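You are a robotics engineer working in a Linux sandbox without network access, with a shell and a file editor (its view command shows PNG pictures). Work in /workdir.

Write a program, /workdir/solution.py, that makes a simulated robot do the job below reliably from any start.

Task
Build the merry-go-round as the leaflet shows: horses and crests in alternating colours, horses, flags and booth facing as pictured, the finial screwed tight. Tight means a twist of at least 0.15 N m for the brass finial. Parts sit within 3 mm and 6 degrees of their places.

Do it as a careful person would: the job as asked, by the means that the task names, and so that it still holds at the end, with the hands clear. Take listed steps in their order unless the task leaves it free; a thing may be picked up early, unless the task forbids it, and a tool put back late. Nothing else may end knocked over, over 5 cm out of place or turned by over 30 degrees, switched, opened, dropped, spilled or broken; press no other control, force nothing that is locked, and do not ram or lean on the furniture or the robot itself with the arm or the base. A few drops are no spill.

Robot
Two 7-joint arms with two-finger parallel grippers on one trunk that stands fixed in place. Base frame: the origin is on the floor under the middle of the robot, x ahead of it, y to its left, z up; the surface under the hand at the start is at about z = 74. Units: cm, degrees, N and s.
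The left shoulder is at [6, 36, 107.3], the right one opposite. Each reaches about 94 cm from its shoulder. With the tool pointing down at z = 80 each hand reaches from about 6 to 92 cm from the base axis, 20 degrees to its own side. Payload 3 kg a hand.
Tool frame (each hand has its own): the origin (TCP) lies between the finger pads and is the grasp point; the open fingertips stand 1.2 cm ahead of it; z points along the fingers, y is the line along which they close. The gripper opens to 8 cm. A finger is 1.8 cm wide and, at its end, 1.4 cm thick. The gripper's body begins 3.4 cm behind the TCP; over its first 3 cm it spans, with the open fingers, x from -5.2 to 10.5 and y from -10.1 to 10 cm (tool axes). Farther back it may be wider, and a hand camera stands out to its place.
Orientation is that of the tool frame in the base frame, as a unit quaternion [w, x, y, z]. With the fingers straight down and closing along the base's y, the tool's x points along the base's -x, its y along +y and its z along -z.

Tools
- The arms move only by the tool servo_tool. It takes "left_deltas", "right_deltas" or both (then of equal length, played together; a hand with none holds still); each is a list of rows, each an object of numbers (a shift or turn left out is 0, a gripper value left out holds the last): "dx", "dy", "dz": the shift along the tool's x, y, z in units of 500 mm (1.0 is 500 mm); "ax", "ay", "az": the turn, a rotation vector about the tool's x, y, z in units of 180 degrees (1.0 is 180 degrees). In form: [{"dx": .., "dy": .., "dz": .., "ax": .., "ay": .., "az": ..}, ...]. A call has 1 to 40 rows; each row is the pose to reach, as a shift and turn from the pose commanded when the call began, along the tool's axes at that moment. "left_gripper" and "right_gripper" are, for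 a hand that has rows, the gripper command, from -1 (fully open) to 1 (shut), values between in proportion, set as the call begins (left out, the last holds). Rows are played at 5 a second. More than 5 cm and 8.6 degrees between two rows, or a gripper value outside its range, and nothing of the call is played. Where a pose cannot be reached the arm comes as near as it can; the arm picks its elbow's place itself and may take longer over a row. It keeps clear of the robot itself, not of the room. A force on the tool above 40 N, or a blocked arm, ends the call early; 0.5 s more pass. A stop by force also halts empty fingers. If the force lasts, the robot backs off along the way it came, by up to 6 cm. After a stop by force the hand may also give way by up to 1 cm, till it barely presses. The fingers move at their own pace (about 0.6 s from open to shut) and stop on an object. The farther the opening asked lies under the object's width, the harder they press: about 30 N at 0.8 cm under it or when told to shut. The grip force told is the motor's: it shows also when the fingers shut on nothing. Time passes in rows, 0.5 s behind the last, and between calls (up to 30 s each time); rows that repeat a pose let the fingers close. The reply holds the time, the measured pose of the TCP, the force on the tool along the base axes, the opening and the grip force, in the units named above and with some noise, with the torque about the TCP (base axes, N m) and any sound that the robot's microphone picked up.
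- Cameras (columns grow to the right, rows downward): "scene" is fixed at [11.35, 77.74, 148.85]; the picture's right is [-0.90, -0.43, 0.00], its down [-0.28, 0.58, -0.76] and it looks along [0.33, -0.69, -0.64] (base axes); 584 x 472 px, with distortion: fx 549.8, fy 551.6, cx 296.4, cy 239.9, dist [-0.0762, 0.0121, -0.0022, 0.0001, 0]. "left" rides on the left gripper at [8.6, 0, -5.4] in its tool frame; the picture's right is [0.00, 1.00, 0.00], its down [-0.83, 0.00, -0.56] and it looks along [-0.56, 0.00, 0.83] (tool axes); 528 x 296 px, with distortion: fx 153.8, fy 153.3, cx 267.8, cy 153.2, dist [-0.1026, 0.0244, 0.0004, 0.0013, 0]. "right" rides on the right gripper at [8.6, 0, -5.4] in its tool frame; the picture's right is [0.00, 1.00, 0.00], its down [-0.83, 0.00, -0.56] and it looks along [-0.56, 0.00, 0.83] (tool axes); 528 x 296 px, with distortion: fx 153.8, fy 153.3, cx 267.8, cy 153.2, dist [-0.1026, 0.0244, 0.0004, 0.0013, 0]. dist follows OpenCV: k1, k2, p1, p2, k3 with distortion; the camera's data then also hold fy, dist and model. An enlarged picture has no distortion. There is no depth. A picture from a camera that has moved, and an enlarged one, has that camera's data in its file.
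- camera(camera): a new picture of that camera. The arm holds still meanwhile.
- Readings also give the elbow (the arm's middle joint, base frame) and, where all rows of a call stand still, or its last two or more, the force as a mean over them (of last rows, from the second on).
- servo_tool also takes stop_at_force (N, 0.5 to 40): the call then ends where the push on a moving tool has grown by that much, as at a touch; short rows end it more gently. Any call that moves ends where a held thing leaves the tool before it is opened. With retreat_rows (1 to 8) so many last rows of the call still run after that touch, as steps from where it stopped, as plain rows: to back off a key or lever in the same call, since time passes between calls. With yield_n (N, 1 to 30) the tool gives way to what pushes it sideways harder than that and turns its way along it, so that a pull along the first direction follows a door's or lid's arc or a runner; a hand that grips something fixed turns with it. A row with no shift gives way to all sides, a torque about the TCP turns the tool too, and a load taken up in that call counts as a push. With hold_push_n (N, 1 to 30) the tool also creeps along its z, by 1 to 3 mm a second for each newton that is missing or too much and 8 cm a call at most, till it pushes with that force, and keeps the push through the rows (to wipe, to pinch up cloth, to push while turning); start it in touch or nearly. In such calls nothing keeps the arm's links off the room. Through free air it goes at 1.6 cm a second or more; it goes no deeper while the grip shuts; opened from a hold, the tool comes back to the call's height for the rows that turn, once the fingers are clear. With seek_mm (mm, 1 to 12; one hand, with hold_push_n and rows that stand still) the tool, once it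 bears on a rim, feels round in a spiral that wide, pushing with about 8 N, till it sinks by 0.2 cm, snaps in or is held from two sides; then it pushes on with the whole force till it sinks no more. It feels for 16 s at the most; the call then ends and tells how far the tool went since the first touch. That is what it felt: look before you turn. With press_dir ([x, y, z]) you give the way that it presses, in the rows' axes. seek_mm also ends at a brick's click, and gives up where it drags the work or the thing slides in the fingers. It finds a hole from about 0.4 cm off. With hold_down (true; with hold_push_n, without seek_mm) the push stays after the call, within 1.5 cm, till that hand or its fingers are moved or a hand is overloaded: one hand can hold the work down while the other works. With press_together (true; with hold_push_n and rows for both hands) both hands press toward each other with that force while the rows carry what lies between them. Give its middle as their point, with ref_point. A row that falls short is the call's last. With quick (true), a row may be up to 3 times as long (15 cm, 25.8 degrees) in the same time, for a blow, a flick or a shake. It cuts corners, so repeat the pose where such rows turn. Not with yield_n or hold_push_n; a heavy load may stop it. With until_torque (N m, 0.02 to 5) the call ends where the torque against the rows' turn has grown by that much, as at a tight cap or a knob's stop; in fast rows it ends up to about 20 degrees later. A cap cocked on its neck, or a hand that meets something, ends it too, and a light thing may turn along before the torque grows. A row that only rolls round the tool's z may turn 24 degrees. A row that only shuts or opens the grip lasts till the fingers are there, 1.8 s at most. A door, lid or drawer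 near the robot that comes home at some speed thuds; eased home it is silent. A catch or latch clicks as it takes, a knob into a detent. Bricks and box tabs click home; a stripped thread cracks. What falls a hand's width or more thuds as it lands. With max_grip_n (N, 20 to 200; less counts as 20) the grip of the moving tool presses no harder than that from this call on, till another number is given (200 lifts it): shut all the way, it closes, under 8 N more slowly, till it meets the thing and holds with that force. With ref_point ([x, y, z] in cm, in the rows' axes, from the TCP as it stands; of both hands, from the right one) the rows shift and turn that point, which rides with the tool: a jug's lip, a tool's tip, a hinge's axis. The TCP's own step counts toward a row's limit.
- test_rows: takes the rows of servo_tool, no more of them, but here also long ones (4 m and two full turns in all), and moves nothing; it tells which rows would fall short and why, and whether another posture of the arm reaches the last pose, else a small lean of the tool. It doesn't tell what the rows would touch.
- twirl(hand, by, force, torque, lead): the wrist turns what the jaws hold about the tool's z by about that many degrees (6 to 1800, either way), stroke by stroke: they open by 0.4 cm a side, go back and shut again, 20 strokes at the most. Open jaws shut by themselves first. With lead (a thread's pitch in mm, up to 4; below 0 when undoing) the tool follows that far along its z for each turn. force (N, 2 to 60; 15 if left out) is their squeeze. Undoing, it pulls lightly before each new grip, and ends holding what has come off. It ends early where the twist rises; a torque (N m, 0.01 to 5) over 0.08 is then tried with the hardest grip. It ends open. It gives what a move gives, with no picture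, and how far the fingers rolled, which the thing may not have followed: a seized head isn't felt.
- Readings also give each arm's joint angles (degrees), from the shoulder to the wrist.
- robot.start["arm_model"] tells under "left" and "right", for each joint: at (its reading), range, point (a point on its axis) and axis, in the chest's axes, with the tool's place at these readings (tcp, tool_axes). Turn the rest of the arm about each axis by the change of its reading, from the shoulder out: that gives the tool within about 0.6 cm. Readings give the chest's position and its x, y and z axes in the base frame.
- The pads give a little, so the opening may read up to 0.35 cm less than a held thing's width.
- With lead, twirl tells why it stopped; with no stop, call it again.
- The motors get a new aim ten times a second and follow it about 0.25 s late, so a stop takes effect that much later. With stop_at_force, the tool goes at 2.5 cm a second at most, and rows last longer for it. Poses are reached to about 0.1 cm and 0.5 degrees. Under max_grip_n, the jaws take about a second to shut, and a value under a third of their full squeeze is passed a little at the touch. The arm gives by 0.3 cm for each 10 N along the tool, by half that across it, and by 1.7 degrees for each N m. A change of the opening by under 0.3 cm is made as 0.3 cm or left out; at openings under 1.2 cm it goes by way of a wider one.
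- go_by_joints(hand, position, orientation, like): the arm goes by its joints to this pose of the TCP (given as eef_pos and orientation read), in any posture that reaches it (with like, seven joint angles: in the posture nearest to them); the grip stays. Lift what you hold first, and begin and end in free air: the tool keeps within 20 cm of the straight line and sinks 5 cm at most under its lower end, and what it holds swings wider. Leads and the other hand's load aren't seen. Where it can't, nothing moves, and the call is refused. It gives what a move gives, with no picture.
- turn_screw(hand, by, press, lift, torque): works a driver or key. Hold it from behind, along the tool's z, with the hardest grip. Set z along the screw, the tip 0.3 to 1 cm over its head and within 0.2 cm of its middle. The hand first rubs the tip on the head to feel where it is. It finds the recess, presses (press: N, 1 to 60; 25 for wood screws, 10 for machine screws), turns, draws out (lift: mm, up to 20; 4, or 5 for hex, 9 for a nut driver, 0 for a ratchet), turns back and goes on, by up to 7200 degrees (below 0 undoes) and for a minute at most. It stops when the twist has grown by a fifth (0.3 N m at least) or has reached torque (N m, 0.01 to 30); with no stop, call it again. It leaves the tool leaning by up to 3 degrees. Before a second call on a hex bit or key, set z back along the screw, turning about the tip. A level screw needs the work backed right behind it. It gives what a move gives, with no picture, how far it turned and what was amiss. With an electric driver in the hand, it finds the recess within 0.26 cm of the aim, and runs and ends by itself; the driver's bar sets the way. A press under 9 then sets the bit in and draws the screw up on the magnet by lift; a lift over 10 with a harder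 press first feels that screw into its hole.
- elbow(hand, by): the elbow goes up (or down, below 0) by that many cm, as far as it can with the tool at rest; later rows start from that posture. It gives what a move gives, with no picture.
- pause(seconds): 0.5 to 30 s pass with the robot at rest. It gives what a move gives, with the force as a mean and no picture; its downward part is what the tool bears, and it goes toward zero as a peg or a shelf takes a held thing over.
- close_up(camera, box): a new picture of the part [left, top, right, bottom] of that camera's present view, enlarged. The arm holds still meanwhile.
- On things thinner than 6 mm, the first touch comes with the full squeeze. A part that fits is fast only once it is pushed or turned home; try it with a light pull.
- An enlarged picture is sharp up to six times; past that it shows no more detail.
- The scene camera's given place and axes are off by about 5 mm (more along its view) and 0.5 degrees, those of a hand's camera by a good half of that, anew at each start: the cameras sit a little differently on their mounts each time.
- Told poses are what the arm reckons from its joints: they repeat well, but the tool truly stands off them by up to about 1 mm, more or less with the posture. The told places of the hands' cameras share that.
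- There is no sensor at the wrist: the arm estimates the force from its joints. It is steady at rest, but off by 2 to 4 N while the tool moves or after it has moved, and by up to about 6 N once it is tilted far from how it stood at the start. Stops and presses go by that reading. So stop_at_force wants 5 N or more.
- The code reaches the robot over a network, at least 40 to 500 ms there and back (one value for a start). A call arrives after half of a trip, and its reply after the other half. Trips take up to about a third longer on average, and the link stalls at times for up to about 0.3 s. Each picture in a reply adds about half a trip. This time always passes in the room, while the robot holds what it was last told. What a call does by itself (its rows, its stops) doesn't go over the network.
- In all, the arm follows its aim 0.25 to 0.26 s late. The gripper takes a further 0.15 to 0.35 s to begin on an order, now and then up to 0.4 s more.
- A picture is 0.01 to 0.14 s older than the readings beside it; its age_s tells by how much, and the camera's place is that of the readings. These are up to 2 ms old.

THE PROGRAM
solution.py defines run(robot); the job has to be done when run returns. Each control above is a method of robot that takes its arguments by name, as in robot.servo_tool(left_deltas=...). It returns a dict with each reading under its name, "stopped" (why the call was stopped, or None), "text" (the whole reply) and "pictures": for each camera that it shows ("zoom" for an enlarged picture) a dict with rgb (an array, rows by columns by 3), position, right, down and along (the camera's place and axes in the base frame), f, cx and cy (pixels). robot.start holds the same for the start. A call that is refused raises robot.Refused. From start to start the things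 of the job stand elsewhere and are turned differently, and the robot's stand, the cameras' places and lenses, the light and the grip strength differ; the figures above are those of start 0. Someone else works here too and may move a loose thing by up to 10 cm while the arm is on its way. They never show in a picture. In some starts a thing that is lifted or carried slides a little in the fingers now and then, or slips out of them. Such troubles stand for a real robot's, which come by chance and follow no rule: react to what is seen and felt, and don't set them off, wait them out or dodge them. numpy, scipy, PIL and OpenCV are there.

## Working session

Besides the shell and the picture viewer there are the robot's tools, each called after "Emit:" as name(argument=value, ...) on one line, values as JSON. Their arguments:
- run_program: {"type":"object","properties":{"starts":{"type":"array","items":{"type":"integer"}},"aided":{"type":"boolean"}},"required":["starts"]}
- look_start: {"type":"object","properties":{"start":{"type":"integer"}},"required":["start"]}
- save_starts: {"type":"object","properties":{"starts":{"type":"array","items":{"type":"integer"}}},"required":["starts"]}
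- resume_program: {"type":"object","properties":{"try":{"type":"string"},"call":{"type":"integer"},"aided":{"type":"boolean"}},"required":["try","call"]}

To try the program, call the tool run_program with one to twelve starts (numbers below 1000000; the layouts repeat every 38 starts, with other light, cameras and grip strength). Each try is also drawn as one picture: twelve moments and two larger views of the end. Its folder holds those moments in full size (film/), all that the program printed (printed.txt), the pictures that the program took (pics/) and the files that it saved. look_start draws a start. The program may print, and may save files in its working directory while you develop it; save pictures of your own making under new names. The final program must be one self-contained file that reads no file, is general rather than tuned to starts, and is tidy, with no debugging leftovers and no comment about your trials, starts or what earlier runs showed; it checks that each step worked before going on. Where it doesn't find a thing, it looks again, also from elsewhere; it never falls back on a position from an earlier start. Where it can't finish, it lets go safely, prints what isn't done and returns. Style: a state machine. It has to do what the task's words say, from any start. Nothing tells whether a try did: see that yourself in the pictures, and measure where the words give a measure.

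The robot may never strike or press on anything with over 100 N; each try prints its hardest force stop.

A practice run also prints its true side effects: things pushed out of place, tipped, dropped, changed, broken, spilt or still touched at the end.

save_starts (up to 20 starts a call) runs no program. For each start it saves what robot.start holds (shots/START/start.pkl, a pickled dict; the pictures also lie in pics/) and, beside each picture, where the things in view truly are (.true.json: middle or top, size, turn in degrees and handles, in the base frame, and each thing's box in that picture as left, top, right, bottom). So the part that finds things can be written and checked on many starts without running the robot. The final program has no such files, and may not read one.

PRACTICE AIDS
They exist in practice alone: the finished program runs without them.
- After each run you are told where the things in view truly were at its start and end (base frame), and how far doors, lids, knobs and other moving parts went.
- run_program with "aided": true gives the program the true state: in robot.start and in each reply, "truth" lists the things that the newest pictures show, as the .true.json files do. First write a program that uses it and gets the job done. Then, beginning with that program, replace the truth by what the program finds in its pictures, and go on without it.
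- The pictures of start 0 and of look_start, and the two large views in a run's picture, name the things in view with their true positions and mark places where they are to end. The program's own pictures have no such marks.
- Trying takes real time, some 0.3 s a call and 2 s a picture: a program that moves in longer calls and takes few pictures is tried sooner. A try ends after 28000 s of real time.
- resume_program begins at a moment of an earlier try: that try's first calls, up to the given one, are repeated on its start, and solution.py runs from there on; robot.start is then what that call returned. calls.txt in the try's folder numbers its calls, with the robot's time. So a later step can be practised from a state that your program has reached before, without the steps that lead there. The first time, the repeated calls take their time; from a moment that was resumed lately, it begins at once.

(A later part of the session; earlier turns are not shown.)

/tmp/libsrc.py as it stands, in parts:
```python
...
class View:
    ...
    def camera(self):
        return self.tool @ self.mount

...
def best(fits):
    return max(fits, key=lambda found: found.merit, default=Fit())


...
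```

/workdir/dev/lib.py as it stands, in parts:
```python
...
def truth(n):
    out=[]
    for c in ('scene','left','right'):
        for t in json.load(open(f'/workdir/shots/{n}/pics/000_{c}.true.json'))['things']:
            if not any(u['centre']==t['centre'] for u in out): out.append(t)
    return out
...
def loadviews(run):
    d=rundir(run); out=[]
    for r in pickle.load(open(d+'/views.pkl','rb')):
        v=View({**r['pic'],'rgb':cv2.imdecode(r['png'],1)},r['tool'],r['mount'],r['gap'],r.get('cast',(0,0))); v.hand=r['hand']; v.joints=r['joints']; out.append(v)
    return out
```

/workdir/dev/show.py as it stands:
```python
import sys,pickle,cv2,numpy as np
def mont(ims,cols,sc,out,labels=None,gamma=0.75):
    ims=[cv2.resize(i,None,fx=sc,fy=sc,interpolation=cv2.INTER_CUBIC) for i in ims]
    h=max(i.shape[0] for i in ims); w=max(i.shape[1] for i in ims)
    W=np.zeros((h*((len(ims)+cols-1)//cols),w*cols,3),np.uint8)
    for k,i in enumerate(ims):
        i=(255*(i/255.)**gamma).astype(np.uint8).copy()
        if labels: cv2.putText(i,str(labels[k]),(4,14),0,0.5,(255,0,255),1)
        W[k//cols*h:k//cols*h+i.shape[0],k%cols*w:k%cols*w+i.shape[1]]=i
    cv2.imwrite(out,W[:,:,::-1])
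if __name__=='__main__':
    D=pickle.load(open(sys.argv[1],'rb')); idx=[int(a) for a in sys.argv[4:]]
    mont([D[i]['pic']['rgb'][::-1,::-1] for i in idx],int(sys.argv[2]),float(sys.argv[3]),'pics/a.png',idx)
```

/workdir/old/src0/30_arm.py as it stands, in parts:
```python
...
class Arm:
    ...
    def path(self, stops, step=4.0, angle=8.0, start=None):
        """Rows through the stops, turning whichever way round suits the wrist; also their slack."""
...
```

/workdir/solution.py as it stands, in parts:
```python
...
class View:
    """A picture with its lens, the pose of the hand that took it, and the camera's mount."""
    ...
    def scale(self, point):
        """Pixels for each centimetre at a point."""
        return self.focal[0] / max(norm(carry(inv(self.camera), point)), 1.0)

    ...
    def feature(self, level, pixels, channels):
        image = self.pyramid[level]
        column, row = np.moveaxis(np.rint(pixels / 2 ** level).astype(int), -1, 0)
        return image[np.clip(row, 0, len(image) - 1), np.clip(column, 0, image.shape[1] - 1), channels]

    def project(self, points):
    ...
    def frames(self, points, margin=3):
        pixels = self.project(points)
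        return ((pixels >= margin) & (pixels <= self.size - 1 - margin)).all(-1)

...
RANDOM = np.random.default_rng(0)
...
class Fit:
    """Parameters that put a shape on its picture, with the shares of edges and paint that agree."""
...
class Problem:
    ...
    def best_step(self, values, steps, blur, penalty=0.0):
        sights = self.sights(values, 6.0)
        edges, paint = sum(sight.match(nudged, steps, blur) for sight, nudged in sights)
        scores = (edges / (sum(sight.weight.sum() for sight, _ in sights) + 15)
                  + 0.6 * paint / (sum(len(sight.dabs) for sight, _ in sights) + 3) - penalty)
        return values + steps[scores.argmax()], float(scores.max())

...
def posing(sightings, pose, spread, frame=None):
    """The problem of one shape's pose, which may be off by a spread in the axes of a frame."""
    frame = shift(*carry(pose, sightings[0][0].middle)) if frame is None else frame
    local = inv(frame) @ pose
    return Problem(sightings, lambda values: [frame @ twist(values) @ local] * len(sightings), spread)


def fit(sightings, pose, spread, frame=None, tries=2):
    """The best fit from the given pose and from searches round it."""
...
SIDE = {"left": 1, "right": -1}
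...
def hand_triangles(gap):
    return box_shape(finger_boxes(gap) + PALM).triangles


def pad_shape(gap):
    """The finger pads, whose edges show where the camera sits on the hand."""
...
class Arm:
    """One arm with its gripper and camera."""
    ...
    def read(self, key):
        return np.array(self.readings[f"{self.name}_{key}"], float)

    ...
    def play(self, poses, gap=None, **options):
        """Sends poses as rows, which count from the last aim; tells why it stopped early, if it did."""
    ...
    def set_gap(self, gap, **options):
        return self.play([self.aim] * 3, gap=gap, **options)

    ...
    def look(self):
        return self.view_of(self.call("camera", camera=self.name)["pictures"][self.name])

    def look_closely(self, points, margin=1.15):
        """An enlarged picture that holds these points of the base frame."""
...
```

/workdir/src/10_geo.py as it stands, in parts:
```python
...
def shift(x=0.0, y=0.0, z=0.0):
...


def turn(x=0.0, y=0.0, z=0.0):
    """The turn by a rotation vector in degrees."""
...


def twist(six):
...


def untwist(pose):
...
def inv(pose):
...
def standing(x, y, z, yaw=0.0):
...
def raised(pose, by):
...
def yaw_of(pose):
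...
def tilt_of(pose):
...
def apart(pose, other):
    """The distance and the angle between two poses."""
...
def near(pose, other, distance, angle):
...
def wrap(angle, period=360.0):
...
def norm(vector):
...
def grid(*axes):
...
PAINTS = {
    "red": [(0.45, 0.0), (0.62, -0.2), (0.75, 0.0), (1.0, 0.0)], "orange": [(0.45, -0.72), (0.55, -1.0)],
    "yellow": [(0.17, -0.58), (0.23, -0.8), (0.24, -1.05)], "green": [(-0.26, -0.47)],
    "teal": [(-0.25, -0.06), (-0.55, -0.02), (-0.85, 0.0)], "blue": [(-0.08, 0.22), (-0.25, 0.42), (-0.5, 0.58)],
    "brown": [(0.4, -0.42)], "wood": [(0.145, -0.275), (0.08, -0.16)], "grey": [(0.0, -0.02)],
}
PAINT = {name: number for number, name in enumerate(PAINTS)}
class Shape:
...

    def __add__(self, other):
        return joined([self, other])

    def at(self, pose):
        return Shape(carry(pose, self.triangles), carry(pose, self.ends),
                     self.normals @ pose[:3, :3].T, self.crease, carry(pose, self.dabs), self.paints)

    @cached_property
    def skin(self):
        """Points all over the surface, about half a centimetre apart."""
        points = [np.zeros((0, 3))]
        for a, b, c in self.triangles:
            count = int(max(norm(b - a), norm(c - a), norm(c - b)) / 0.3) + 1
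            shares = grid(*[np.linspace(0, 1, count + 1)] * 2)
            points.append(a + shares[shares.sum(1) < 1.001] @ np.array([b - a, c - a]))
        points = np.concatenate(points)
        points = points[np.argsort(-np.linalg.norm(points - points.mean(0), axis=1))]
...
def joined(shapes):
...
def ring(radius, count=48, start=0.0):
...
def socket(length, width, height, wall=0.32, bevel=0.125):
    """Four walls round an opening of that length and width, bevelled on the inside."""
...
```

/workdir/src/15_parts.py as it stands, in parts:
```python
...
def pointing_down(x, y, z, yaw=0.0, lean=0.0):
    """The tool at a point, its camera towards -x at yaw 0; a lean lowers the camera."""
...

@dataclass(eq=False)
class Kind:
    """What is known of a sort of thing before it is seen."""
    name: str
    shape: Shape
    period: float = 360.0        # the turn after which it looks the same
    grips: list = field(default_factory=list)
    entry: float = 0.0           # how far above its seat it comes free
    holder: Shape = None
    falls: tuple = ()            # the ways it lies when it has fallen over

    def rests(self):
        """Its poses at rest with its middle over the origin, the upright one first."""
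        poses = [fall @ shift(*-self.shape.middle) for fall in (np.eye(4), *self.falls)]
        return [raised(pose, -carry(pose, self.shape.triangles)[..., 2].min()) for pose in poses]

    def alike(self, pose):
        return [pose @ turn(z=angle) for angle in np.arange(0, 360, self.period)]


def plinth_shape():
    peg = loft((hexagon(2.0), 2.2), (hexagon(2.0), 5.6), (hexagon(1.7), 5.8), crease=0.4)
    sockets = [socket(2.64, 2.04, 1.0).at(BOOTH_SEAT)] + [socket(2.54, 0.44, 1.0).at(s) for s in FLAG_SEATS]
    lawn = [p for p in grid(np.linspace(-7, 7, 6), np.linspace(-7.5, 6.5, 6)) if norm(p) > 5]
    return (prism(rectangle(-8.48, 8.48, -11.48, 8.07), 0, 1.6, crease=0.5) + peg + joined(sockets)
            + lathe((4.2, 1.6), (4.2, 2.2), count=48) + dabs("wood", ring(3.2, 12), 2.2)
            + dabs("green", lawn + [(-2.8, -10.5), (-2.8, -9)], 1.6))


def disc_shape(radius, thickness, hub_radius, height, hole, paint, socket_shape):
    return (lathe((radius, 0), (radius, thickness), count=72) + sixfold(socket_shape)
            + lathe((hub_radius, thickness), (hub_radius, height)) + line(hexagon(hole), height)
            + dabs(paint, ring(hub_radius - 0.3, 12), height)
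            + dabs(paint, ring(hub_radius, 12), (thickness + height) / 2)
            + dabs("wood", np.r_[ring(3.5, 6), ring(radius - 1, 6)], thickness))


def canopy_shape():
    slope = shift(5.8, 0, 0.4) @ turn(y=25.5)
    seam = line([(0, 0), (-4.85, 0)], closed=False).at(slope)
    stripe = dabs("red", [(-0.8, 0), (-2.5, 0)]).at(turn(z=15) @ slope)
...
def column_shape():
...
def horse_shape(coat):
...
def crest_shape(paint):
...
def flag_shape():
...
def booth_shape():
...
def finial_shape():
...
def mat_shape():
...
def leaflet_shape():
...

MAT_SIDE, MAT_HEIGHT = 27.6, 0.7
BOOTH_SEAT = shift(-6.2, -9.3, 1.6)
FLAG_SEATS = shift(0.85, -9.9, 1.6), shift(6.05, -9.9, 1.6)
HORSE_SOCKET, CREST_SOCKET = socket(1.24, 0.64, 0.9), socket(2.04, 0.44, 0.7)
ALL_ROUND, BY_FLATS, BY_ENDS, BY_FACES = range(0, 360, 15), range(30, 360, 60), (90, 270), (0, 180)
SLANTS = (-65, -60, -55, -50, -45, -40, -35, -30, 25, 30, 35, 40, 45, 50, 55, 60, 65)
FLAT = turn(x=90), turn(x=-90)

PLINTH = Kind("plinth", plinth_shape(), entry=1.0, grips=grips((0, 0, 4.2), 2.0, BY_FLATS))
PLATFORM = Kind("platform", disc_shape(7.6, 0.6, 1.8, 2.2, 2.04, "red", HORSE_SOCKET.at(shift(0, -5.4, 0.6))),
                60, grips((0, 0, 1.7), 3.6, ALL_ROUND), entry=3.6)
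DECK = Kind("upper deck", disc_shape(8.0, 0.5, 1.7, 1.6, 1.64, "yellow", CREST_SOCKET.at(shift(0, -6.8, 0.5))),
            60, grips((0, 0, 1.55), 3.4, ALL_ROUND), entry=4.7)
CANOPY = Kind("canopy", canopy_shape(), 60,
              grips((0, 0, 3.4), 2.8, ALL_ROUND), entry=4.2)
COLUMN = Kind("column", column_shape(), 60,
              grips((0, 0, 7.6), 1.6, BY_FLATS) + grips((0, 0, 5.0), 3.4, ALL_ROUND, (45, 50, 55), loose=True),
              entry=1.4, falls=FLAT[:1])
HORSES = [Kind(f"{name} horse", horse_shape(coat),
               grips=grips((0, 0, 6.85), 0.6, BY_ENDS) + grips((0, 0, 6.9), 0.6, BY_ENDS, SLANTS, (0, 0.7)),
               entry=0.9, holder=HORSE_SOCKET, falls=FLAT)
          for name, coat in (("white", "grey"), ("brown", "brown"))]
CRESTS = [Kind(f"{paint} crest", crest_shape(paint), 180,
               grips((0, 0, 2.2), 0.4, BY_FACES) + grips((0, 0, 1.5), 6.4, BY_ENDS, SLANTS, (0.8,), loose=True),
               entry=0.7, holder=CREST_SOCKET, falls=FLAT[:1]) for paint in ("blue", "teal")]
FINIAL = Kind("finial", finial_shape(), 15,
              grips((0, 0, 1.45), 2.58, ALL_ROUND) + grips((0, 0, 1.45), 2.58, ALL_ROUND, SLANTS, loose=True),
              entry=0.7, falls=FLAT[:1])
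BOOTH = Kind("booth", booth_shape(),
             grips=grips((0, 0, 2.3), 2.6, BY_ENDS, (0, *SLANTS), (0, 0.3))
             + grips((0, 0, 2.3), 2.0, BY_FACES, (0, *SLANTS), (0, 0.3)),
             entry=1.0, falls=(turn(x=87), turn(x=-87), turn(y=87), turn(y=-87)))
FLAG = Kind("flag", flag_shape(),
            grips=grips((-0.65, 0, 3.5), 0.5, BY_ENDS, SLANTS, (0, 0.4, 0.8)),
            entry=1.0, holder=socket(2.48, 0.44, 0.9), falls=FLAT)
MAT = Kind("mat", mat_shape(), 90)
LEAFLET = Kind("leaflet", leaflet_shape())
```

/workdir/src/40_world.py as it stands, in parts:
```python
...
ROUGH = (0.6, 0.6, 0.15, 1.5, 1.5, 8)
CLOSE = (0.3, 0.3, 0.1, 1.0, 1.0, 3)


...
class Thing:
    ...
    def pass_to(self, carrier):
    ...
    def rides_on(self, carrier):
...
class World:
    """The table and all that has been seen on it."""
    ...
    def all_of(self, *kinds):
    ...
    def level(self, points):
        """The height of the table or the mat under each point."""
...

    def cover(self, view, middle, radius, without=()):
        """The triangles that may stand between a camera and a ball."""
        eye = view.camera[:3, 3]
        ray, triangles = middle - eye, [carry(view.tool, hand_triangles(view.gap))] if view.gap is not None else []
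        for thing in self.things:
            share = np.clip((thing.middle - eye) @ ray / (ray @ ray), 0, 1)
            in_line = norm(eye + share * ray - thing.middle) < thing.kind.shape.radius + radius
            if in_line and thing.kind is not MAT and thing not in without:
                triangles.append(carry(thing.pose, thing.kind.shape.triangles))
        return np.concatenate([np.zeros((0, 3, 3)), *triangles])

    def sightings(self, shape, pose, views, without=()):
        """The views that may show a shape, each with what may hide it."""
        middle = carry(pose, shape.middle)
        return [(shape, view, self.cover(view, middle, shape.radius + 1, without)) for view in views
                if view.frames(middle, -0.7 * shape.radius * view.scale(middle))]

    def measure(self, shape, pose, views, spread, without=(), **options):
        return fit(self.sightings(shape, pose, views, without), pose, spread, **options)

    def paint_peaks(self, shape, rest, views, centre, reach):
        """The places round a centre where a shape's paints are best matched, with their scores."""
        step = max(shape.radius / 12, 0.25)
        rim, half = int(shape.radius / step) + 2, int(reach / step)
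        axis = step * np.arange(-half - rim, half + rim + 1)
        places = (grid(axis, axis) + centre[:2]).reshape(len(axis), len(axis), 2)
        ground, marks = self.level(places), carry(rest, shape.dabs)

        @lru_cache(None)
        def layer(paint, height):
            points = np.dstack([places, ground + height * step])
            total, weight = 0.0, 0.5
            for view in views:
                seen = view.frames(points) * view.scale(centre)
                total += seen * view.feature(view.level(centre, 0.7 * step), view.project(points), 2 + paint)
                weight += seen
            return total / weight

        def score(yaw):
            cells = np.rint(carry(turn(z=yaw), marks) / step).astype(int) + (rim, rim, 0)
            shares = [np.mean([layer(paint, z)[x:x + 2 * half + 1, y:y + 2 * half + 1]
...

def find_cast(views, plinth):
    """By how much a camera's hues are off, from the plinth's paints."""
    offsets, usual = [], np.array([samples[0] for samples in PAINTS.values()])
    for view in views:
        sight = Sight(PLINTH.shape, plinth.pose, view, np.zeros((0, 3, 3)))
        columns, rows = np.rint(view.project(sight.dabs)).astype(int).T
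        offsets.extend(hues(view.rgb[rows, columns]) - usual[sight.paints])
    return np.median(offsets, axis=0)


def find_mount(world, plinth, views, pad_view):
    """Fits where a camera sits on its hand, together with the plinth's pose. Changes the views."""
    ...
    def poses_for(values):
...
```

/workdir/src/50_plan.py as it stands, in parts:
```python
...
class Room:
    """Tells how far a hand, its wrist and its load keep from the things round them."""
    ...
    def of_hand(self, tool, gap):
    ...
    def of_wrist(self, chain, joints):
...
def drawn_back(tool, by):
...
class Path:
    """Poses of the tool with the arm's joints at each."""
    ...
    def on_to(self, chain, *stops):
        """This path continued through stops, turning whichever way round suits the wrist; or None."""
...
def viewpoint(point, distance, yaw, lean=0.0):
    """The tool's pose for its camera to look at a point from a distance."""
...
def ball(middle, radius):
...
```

View /workdir/start0/pics/000_scene.png

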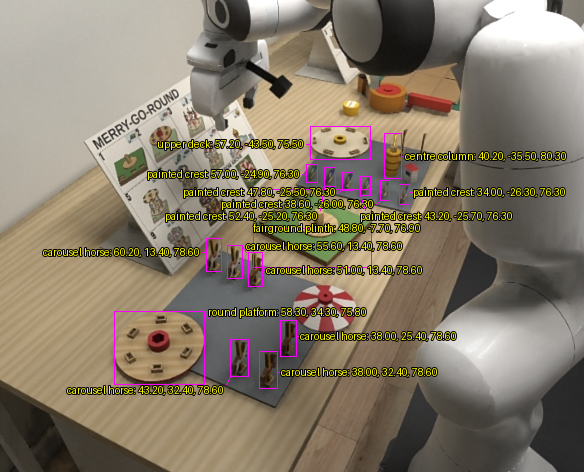

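```bash
cd /workdir/dev; cat > /tmp/v.py <<'E'
import sys; sys.path.insert(0,'/workdir/dev')
from lib import *
V=loadviews((11,6))
mont([v.rgb[::-1,::-1] for v in V[16:22]],2,1.5,'/workdir/pics/a.png')
for v in V[16:22]: print(v.camera[:3,3],v.focal,v.size)
E
python /tmp/v.py
```

```text
[ 46.7  -45.75 103.5 ] [207.9 207.9] [528 296]
[ 46.7  -45.75 103.5 ] [153.8 153.3] [528 296]
[ 39.28 -31.12 103.32] [319.2 319.2] [528 296]
[ 39.28 -31.12 103.32] [153.8 153.3] [528 296]
[ 46.96 -16.37 103.37] [205.6 205.6] [528 296]
[ 46.96 -16.37 103.37] [153.8 153.3] [528 296]
```

View /workdir/pics/a.png

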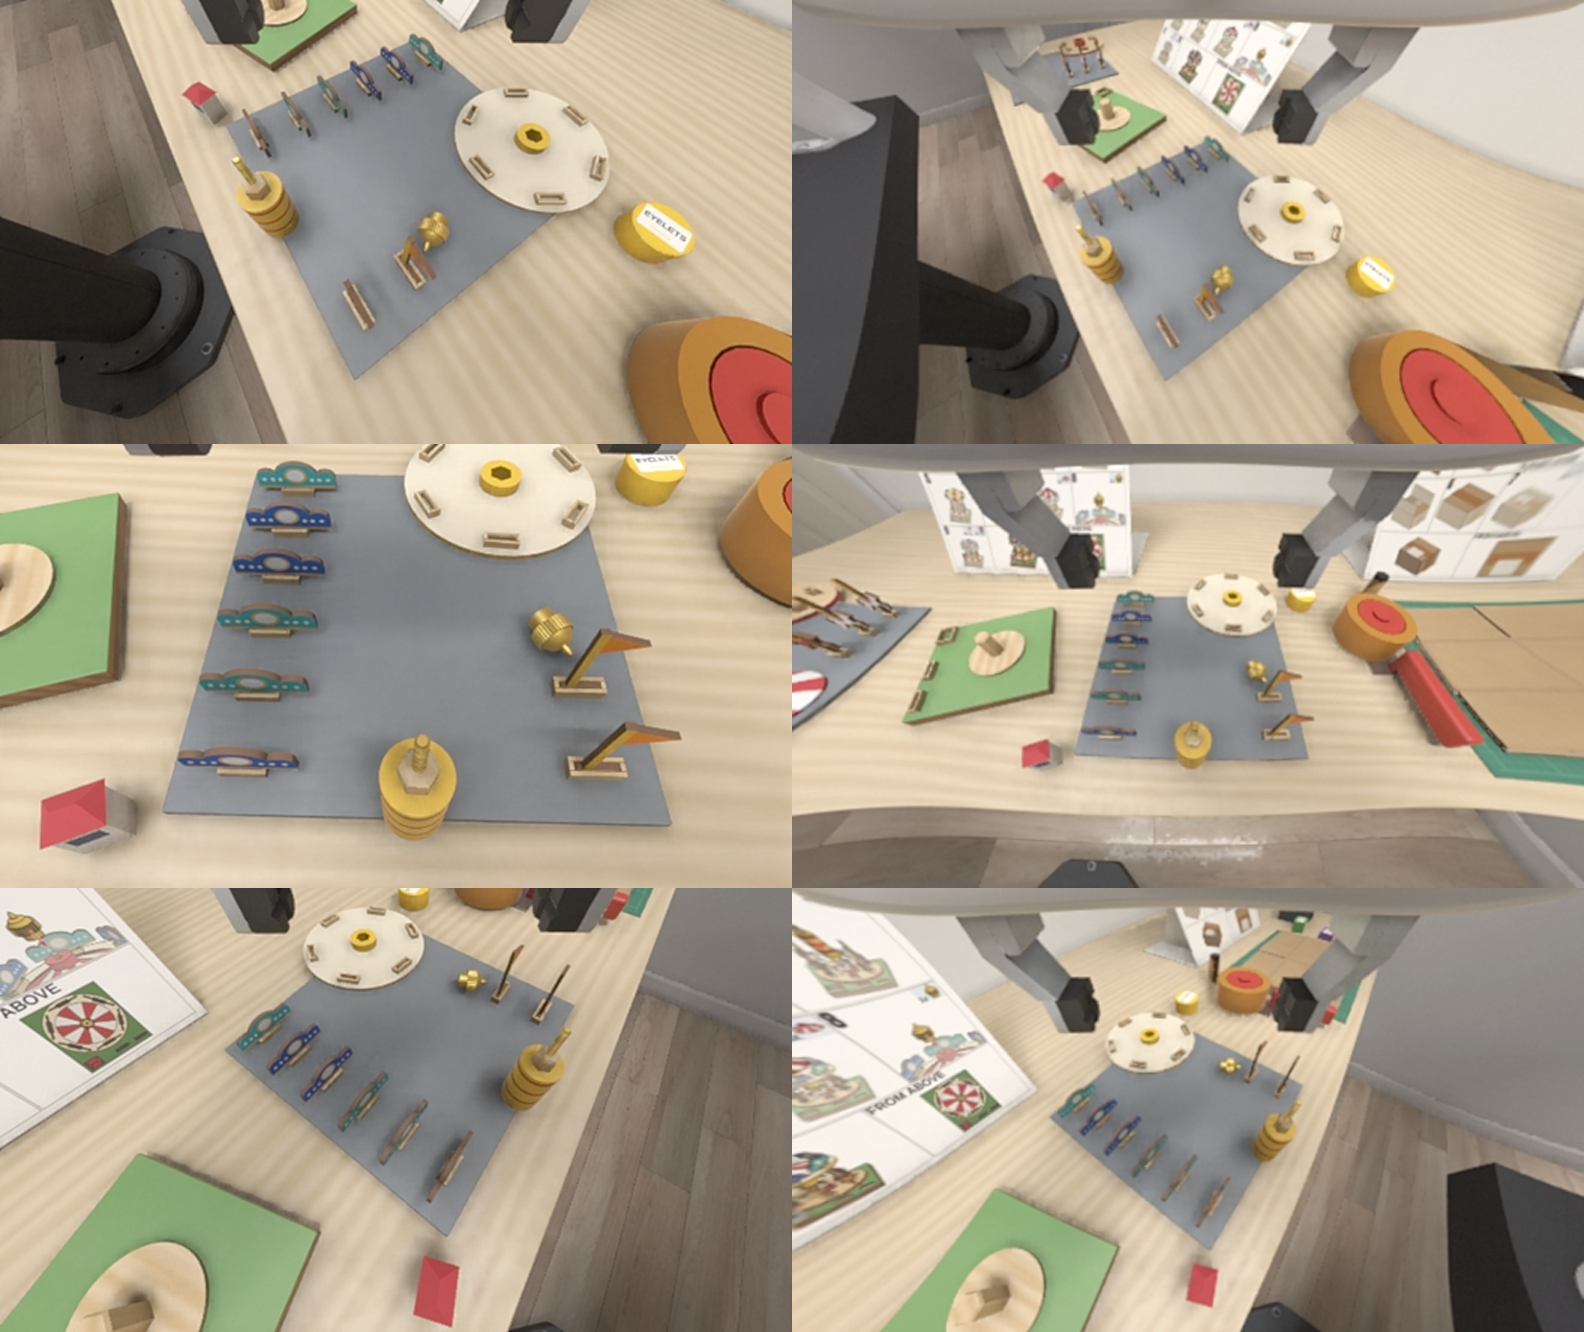

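```bash
cd /workdir; cp -r src old/src_0815; python - <<'E'
import re
p='src/15_parts.py'; s=open(p).read()
a=s.index('@dataclass(eq=False)\nclass Kind'); b=s.index('def plinth_shape')
s=s[:a]+'''@dataclass(eq=False)
class Kind:
    """What is known of a sort of thing before it is seen."""
    name: str
    shape: Shape
    period: float = 360.0        # the turn after which it looks the same
    grips: list = field(default_factory=list)
    entry: float = 0.0           # how far above its seat it comes free
    holder: "Kind" = None
    falls: bool = False          # whether it can lie on its side
    doubts: tuple = (0,)         # turns after which it looks nearly the same
    marks: tuple = tuple(PAINTS)  # the paints by which it is looked for

    def rests(self):
        """Its poses at rest with its middle over the origin, the upright one first."""
        poses = [turn(x=tilt) @ shift(*-self.shape.middle) for tilt in (0, 88)[:1 + self.falls]]
        return [raised(pose, -self.shape.lowest(pose)) for pose in poses]

    def alike(self, pose):
        return [pose @ turn(z=angle) for angle in np.arange(0, 360, self.period)]

    def mistakable(self, pose):
        poses = [pose @ turn(z=angle) for angle in self.doubts]
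        return [raised(other, self.shape.lowest(pose) - self.shape.lowest(other)) for other in poses]


'''+s[b:]
a=s.index('MAT_SIDE, MAT_HEIGHT = ')
s=s[:a]+'''MAT_SIDE, MAT_HEIGHT = 27.6, 0.7
BOOTH_SEAT = shift(-6.2, -9.3, 1.6)
FLAG_SEATS = shift(0.85, -9.9, 1.6), shift(6.05, -9.9, 1.6)
HORSE_SEATS = [turn(z=60 * k) @ shift(0, -5.4, 0.6) for k in range(6)]
CREST_SEATS = [turn(z=60 * k) @ shift(0, -6.8, 0.5) for k in range(6)]
ALL_ROUND, BY_FLATS, BY_ENDS, BY_FACES = range(0, 360, 15), range(30, 360, 60), (90, 270), (0, 180)
SLANTS = (*range(-65, -25, 5), *range(25, 70, 5))

MAT = Kind("mat", mat_shape(), 90)
LEAFLET = Kind("leaflet", leaflet_shape())
HORSE_HOLDER = Kind("horse holder", socket(1.24, 0.64, 0.9), 180)
CREST_HOLDER = Kind("crest holder", socket(2.04, 0.44, 0.7), 180)
FLAG_HOLDER = Kind("flag holder", socket(2.48, 0.44, 0.9), 180)
PLINTH = Kind("plinth", plinth_shape(), grips=grips((0, 0, 4.2), 2.0, BY_FLATS))
PLATFORM = Kind("platform", disc_shape(7.6, 0.6, 1.8, 2.2, 2.04, "red", HORSE_HOLDER.shape.at(HORSE_SEATS[0])),
                60, grips((0, 0, 1.7), 3.6, ALL_ROUND), entry=3.6)
DECK = Kind("upper deck", disc_shape(8.0, 0.5, 1.7, 1.6, 1.64, "yellow", CREST_HOLDER.shape.at(CREST_SEATS[0])),
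            60, grips((0, 0, 1.55), 3.4, ALL_ROUND), entry=4.7)
CANOPY = Kind("canopy", canopy_shape(), 60, grips((0, 0, 3.4), 2.8, ALL_ROUND), entry=4.2)
COLUMN = Kind("column", column_shape(), 60,
              grips((0, 0, 7.6), 1.6, BY_FLATS) + grips((0, 0, 5.0), 3.4, ALL_ROUND, (45, 50, 55), loose=True),
              entry=1.4, falls=True, doubts=(0, 15, 30, 45))
HORSES = [Kind(f"{name} horse", horse_shape(coat),
               grips=grips((0, 0, 6.85), 0.6, BY_ENDS) + grips((0, 0, 6.9), 0.6, BY_ENDS, SLANTS, (0, 0.7)),
               entry=0.9, holder=HORSE_HOLDER, falls=True, doubts=(0, 180))
          for name, coat in (("white", "grey"), ("brown", "brown"))]
CRESTS = [Kind(f"{paint} crest", crest_shape(paint), 180,
               grips((0, 0, 2.2), 0.4, BY_FACES) + grips((0, 0, 1.5), 6.4, BY_ENDS, SLANTS, (0.8,), loose=True),
               entry=0.7, holder=CREST_HOLDER, falls=True) for paint in ("blue", "teal")]
FINIAL = Kind("finial", finial_shape(), 30,
              grips((0, 0, 1.45), 2.58, range(0, 360, 30))
              + grips((0, 0, 1.45), 2.58, BY_ENDS, SLANTS, (0, 0.2), loose=True), entry=0.7, falls=True)
BOOTH = Kind("booth", booth_shape(),
             grips=grips((0, 0, 2.3), 2.6, BY_ENDS, (0, *SLANTS), (0, 0.3))
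             + grips((0, 0, 2.3), 2.0, BY_FACES, (0, *SLANTS), (0, 0.3)),
             entry=1.0, falls=True, doubts=(0, 90, 180, 270), marks=("red",))
FLAG = Kind("flag", flag_shape(), grips=grips((-0.65, 0, 3.5), 0.5, BY_ENDS, SLANTS, (0, 0.4, 0.8)),
            entry=1.0, holder=FLAG_HOLDER, falls=True, doubts=(0, 180))

# The kinds of one form, with their number, by the side of the plinth on which they are laid out.
KIT = {"left": [([MAT], 1), ([PLATFORM], 1), ([CANOPY], 1), (HORSES, 6)],
       "right": [([MAT], 1), ([DECK], 1), ([COLUMN], 1), (CRESTS, 6), ([FLAG], 2), ([BOOTH], 1), ([FINIAL], 1)]}


def family_of(kind):
    return next((kinds for kinds in (HORSES, CRESTS) if kind in kinds), [kind])
'''
open(p,'w').write(s)

p='src/10_geo.py'; s=open(p).read()
s=s.replace('''    @cached_property
    def skin(self):''','''    def lowest(self, pose):
        return float(carry(pose, self.triangles)[..., 2].min())

    @cached_property
    def skin(self):''')
open(p,'w').write(s)

p='src/40_world.py'; s=open(p).read()
s=s.replace('''CLOSE = (0.3, 0.3, 0.1, 1.0, 1.0, 3)
''','''CLOSE = (0.2, 0.2, 0.1, 0.5, 0.5, 2)
''')
a=s.index('    def cover('); b=s.index('def find_cast')
s=s[:a]+'''    def cover(self, view, middle, radius, without=()):
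        """The triangles that may stand between a camera and a ball."""
        eye = view.camera[:3, 3]
        ray, triangles = middle - eye, [carry(view.tool, hand_triangles(view.gap))] if view.gap is not None else []
        for thing in self.things:
            pose = view.tool @ thing.local if isinstance(thing.carrier, Arm) else thing.pose
            offset = carry(pose, thing.kind.shape.middle) - eye
            in_line = norm(np.clip(offset @ ray / (ray @ ray), 0, 1) * ray - offset) < thing.kind.shape.radius + radius
            if in_line and thing.kind is not MAT and thing not in without:
                triangles.append(carry(pose, thing.kind.shape.triangles))
        return np.concatenate([np.zeros((0, 3, 3)), *triangles])

    def sightings(self, shape, pose, views, without=()):
        """The views that may show a shape, each with what may hide it."""
        middle = carry(pose, shape.middle)
        return [(shape, view, self.cover(view, middle, shape.radius + 1, without)) for view in views
                if view.frames(middle, -0.7 * shape.radius * view.scale(middle))]

    def measure(self, shape, pose, views, spread, without=(), **options):
        return fit(self.sightings(shape, pose, views, without), pose, spread, **options)

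    def group(self, thing):
        return [other for other in self.things if other.rides_on(thing)]

    def locate(self, thing, views, spread, poses=None, **options):
        """Measures a thing together with all that rides on it, and keeps the pose if it is credible."""
        group = self.group(thing)
        shape = joined(other.kind.shape.at(inv(thing.pose) @ other.pose) for other in group)
        found = best(self.measure(shape, pose, views, spread, group, **options) for pose in poses or [thing.pose])
        if found.is_fair:
            thing.pose = found.pose
        return found

    def recognise(self, kind, pose, views, without=()):
        """Which of the kinds of this form has the paint that is seen at a pose."""
        return max(family_of(kind),
                   key=lambda other: self.measure(other.shape, pose, views, [0.01] * 6, without, tries=0).paint)

    def paint_peaks(self, kind, rest, views, centre, reach):
        """The places round a centre where a kind's paints show and stand out, with their scores."""
        shape = kind.shape
        step = max(shape.radius / 12, 0.25)
        rim, half = int(1.2 * shape.radius / step) + 6, int(reach / step)
        axis = step * np.arange(-half - rim, half + rim + 1)
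        places = (grid(axis, axis) + centre[:2]).reshape(len(axis), len(axis), 2)
        ground = self.level(places)
        paints = sorted(set(shape.paints) & {PAINT[name] for name in kind.marks})

        @lru_cache(None)
        def layer(paint, height):
            points = np.dstack([places, ground + height * step])
            total, weight = 0.0, 0.5
            for view in views:
                seen = view.frames(points) * view.scale(centre)
                total += seen * view.feature(view.level(centre, 0.7 * step), view.project(points), 2 + paint)
                weight += seen
            return total / weight

        def share(paint, points):
            cells = np.rint(points / step).astype(int) + (rim, rim, 0)
            return np.mean([layer(paint, z)[x:x + 2 * half + 1, y:y + 2 * half + 1] for x, y, z in cells], axis=0)

        def score(yaw):
            marks = carry(turn(z=yaw) @ rest, shape.dabs)
            return np.exp(np.mean([np.log(share(paint, marks[shape.paints == paint]) + 0.1) for paint in paints], 0))

        scores = np.max([score(yaw) for yaw in range(0, 360, 15)], axis=0) - 0.1
        around = np.c_[ring(1.2 * shape.radius + 1, 12), np.full(12, carry(rest, shape.middle)[2])]
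        scores *= 1 - min((share(paint, around) for paint in paints), key=np.mean)
        peaks = (scores >= maximum_filter(scores, 9)) & (scores > 0.15)
        return list(zip(scores[peaks], places[rim:-rim, rim:-rim][peaks]))

    def settle(self, kind, rest, place, views):
        """The best fit of a thing that rests near a place, turned any way."""
        shape, base = kind.shape, shift(*place, float(self.level(place)))
        sightings = self.sightings(shape, base @ rest, views)
        if not sightings:
            return Fit()
        slack = max(shape.radius / 10, 0.35)
        spread = np.array([slack, slack, 0.2, 2.0, 2.0, 8]) / np.repeat([1, max(shape.radius / 8, 1)], 3)
        steps = RANDOM.normal(size=(300, 6)) * spread * (1, 1, 0, 0, 0, 1)
        trials = []
        for yaw in np.arange(0, kind.period if tilt_of(rest) < 1 else 360, 2.5 * spread[5]):
            problem = posing(sightings, base @ turn(z=yaw) @ rest, spread)
            values, score = problem.best_step(np.zeros(6), steps, slack / 2)
            trials.append((score, problem.poses_for(values)[0]))
        trials.sort(key=lambda trial: -trial[0])
        spread *= 0.5, 0.5, 1, 1, 1, 0.5
        found = best(fit(sightings, pose, spread, tries=1) for _, pose in trials[:3])
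        if found.edges < 0.35:
            return found
        middle = shift(*carry(found.pose, shape.middle))
        poses = [middle @ turn(z=180) @ inv(middle) @ found.pose, *kind.mistakable(found.pose)]
        return best([found, *(fit(sightings, pose, spread, tries=1) for pose in poses)])

    def is_taken(self, place):
        return any(np.linalg.norm(thing.skin[:, :2] - place[:2], axis=1).min() < 0.6
                   for thing in self.things if thing.kind.grips and not isinstance(thing.carrier, Arm))

    def gather(self, kinds, count, views, centre, reach):
        """Adds so many things of one form from round a centre, as far as they are seen."""
        added, doubtful = [], []

        def add(found):
            if len(added) < count and not self.is_taken(carry(found.pose, kinds[0].shape.middle)):
                added.append(self.add(self.recognise(kinds[0], found.pose, views), found.pose))

        for rest in kinds[0].rests():
            peaks = [(score, place, kind) for kind in kinds if len(added) < count
                     for score, place in self.paint_peaks(kind, rest, views, centre, reach)]
            peaks.sort(key=lambda peak: -peak[0])
            free = (peak for peak in peaks if len(added) < count and not self.is_taken(peak[1]))
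            for _, place, kind in islice(free, 2 * (count - len(added)) + 3):
                found = self.settle(kind, rest, place, views)
                if found.is_sure:
                    add(found)
                elif found.is_fair:
                    doubtful.append(found)
        for found in sorted(doubtful, key=lambda found: -found.merit):
            add(found)
        for thing in added:
            if thing.kind.holder and tilt_of(thing.pose) < 10 and not self.holder_of(thing):
                self.add(thing.kind.holder, standing(*thing.pose[:3, 3], yaw_of(thing.pose)))
        return added

    def holder_of(self, thing):
        return next((holder for holder in self.all_of(thing.kind.holder)
                     if norm(holder.pose[:3, 3] - thing.pose[:3, 3]) < 1), None)

    def find_clutter(self, views, centre):
        """Takes for an obstacle what stands beside the mat and is brightly coloured in every view."""
        axis, heights = np.arange(-36, 36.1, 1.5), np.arange(1, 17, 1.5)
        places = grid(axis, axis) + centre[:2]
        known = cKDTree(np.concatenate([thing.skin[:, :2] for thing in self.things]))
        places = places[known.query(places)[0] > 2]
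        points = np.array([np.c_[places, np.full(len(places), self.table + z)] for z in heights])
        framed = np.array([view.frames(points) for view in views])
        plain = np.array([sum(view.feature(1, view.project(points), 2 + PAINT[name]) for name in ("wood", "grey"))
                          for view in views])
        solid = (framed.sum(0) >= 3) & ((framed * plain).max(0) < 0.6)
        self.clutter = np.concatenate([self.clutter, points[np.logical_and.accumulate(solid)]])


'''+s[b:]
open(p,'w').write(s)

p='src/50_plan.py'; s=open(p).read()
s+='''

@dataclass(eq=False)
class Seat:
    """A place for a kind of part: on the part in another seat, or else in the base frame."""
    kind: Kind
    local: np.ndarray
    base: "Seat" = None
    thing: Thing = None
    entry: float = None
    attempts: int = 0

    def __post_init__(self):
        self.entry = self.kind.entry if self.entry is None else self.entry

    @property
    def pose(self):
        return self.local if self.base is None else self.base.thing.pose @ self.local


def leaflet_seats(plinth):
    """The seats in the order of the leaflet's steps."""
    platform, column = Seat(PLATFORM, shift(z=2.2), plinth), Seat(COLUMN, shift(z=4.4), plinth)
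    deck, canopy = Seat(DECK, shift(z=6.4), column), Seat(CANOPY, shift(z=6.9), column)
    return [platform, *(Seat(HORSES[k % 2], local, platform) for k, local in enumerate(HORSE_SEATS)),
            column, deck, *(Seat(CRESTS[k % 2], local, deck) for k, local in enumerate(CREST_SEATS)),
            canopy, Seat(FINIAL, shift(z=3.5), canopy),
            Seat(BOOTH, BOOTH_SEAT, plinth), *(Seat(FLAG, local, plinth) for local in FLAG_SEATS)]


HOVER = 6.0


@dataclass
class Move:
    """One way to bring a thing to a seat. Of the poses in which it looks alike, it is taken in one."""
    arm: Arm
    thing: Thing
    start: np.ndarray
    grip: Grip
    seat: Seat
    cost: float = 0.0

    @property
    def pick(self):
        return self.start @ self.grip.pose

    @property
    def place(self):
        return self.seat.pose @ self.grip.pose

    @property
    def wide(self):
        return min(self.grip.width + 2.0, 8.0)

    @property
    def ajar(self):
        return max(self.grip.width + 0.9, 1.5)


def is_workable(tool):
    """Whether the tool points downwards and closes level."""
    return tool[2, 2] < -0.4 and abs(tool[2, 1]) < 0.2


class Planner:
    """Chooses the arm, the thing and the grip for a seat."""

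    def __init__(self, world, arms):
        self.world, self.arms = world, arms
        self.room_without = lru_cache(None)(lambda *things: Room(world, things))
        self.spares = {}

    def spare(self, room, tool, gap, lifts=()):
        """The least room that the hand has at a pose, on its way back from there, and above it."""
        key = room, gap, *tool.round(2).flat
        if key not in self.spares:
            least = room.of_hand(tool, gap)
            if least > 0:
                poses = [drawn_back(tool, by) for by in (1, 2, 4, HOVER)] + [raised(tool, by) for by in lifts]
                least = min(least, *(room.of_hand(pose, gap) for pose in poses))
            self.spares[key] = least
        return self.spares[key]

    def options(self, things, seats, loose):
        """All moves that have room for the hand, with what they cost short of the arm's strain."""
        for thing, (seat, seat_cost) in product(things, seats):
            for start, grip in product(thing.kind.alike(thing.pose), thing.kind.grips):
                pick, place = start @ grip.pose, seat.pose @ grip.pose
                if (grip.loose and not loose) or not (is_workable(pick) and is_workable(place)):
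                    continue
                move = Move(None, thing, start, grip, seat)
                spare = self.spare(self.room_without(), pick, move.wide)
                if spare > 0.15:
                    lifts = np.linspace(1, seat.entry + 2.5, 3)
                    spare = min(spare, self.spare(self.room_without(thing), place, move.ajar, lifts))
                if spare <= 0.15:
                    continue
                outwards = seat.local[:2, 3] @ (seat.local @ grip.pose)[:2, 0] if seat.base else 0.0
                cost = (seat_cost + grip.cost + 1.5 * max(0.8 - spare, 0) + 0.6 * (outwards < -1)
                        + sum(abs(wrap(yaw_of(tool) - 180)) for tool in (pick, place)) / 400
                        + 0.01 * (thing.middle[0] + norm(pick[:3, 3] - place[:3, 3])))
                for arm in self.arms:
                    across = max(-SIDE[arm.name] * (pick[1, 3] + place[1, 3]), 0)
                    yield Move(arm, thing, start, grip, seat, cost + 0.04 * across)

    def strain(self, move):
        """How hard a move is on the arm; None if it cannot make it."""
        chain, path, strain = move.arm.chain, Path([move.arm.aim], [move.arm.joints]), 0.0
        for tool, room in ((move.pick, self.room_without()), (move.place, self.room_without(move.thing))):
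            above = raised(tool, 12)
            path = path.on_to(chain, above, drawn_back(tool, HOVER), tool)
            if path is None or room.of_wrist(chain, path.postures[-1]) < 0.5:
                return None
            strain += chain.strain(path.postures[-1])
            path = path.on_to(chain, above)
            if path is None:
                return None
        return strain + path.strain

    def choose(self, things, seats, loose=False):
        chosen = None
        for move in sorted(self.options(things, seats, loose), key=lambda move: move.cost)[:150]:
            if chosen and move.cost > chosen.cost - 0.1:
                break
            strain = self.strain(move)
            if strain is not None and (chosen is None or move.cost + strain < chosen.cost):
                chosen, move.cost = move, move.cost + strain
        return chosen

    def resting_places(self, thing):
        """Where a thing may be stood up to be gripped anew, each with a cost."""
        world, kind = self.world, thing.kind
        if kind.holder:
            taken = [world.holder_of(other) for other in world.all_of(*family_of(kind)) if other is not thing]
            return [(Seat(kind, pose), 0.0) for holder in world.all_of(kind.holder) if holder not in taken
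                    for pose in holder.kind.alike(holder.pose)]
        room, steps = self.room_without(thing), np.arange(-9, 9.1, 3)
        places = np.concatenate([carry(mat.pose, grid(steps, steps, [MAT_HEIGHT])) for mat in world.all_of(MAT)])
        free = np.minimum(room.tree.query(places + (0, 0, 3))[0], 12)
        places = places[np.argsort(0.1 * np.linalg.norm(places - thing.middle, axis=1) - free)[:2]]
        tilts = [turn()] + [turn(*tilt, 0) for tilt in ring(10, 4) if tilt_of(thing.pose) > 45]
        seats = []
        for place, yaw, tilt in product(places, range(-180, 180, 30), tilts):
            pose = standing(*place, yaw - 90) @ tilt
            seats.append((Seat(kind, raised(pose, place[2] - kind.shape.lowest(pose)), entry=0.0),
                          tilt_of(tilt) / 20 + abs(yaw) / 90 * (kind.period == 360)))
        return seats

    def move_to(self, seat, things):
        """A move straight to the seat, or else one that stands a thing up better."""
        move = self.choose(things, [(seat, 0.0)])
        for thing in things:
            move = move or self.choose([thing], self.resting_places(thing), loose=True)
        return move
'''
open(p,'w').write(s)
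E
cat > src/60_job.py <<'E'


# ---------------------------------------------------------------- the job

class State(Enum):
    FIND_PLINTH = auto()
    CALIBRATE = auto()
    SURVEY = auto()
    PLAN = auto()
    SEARCH = auto()
    APPROACH = auto()
    GRASP = auto()
    CARRY = auto()
    ALIGN = auto()
    INSERT = auto()
    SCREW = auto()
    RELEASE = auto()
    CHECK = auto()
    INSPECT = auto()
    FINISH = auto()
    DONE = auto()


# By how much a held part may be off, in the tool's axes: as it was gripped, and after it has slid.
GRIPPED = (0.08, 0.03, 0.08, 0.5, 1.0, 1.0)
SLID = (0.4, 0.05, 0.4, 1.0, 8.0, 2.0)
# The play of a part in its seat.
SEATED = (0.04, 0.04, 0.04, 0.5, 0.5, 2.0)
MOST_ATTEMPTS = 8


class Job:
    def __init__(self, robot):
        self.robot, readings = robot, dict(robot.start)
        self.arms = {name: Arm(robot, name, readings) for name in SIDE}
        self.world = World(74.0)
        self.plinth = Seat(PLINTH, np.eye(4), entry=0.0)
        self.seats = leaflet_seats(self.plinth)
        self.move = None
        self.last_seen = {}
        self.misses = 0

    def run(self, state=State.FIND_PLINTH):
        while state is not State.DONE:
            state = getattr(self, state.name.lower())()

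    # ---- getting about

    def load_of(self, arm):
        return next((thing for thing in self.world.things if thing.carrier is arm), None)

    def travel(self, arm, goal, gap=None):
        """Takes a hand to a pose by a clear route, with the other arm out of the way."""
        for other in self.arms.values():
            if other is not arm and not near(other.aim, rest_pose(other), 3, 20):
                self.fly(other, rest_pose(other))
        return self.fly(arm, goal, gap)

    def fly(self, arm, goal, gap=None):
        route = find_route(self.world, arm, goal, max(arm.gap, gap or 0), self.load_of(arm))
        return route is not None and not arm.play(route, gap)

    def look_round(self, arm, centre, reach, stands):
        """Pictures of the table round a centre, from stands given as (distance, yaw, lean)."""
        views = []
        for distance, yaw, lean in stands:
            if self.travel(arm, viewpoint(centre, distance, yaw * SIDE[arm.name], lean), 8.0):
                views += [arm.look_closely(centre + grid((-reach, reach), (-reach, reach), (0,)), 1.0), arm.look()]
        return views

    def arm_for(self, point):
        return self.arms["left" if point[1] > self.plinth.thing.middle[1] else "right"]

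    # ---- finding things

    def find_plinth(self):
        pictures, ahead = self.robot.start["pictures"], np.array([60, 0, self.world.table])
        views = [scene_view(pictures["scene"])] + [arm.view_of(pictures[name]) for name, arm in self.arms.items()]
        found = self.world.gather([PLINTH], 1, views, ahead, 35)
        for arm in self.arms.values():
            if not found:
                views = self.look_round(arm, ahead, 22, [(48, 30, 0), (48, -20, 0)])
                found = self.world.gather([PLINTH], 1, views, ahead, 35)
        if not found:
            return State.FINISH
        self.plinth.thing = found[0]
        self.world.add(LEAFLET, standing(*(found[0].middle[:2] + (17, 0)), self.world.table, -90))
        return State.CALIBRATE

    def calibrate(self):
        """Finds, by the plinth and the finger pads, how each camera sits and how it tints colours."""
        world, plinth = self.world, self.plinth.thing
        return State.SURVEY

    def survey(self):
        world, plinth, seen = self.world, self.plinth.thing, {}
        for name, arm in self.arms.items():
            views = []
            for yaw in np.array([55, -10, -85]) * SIDE[name]:
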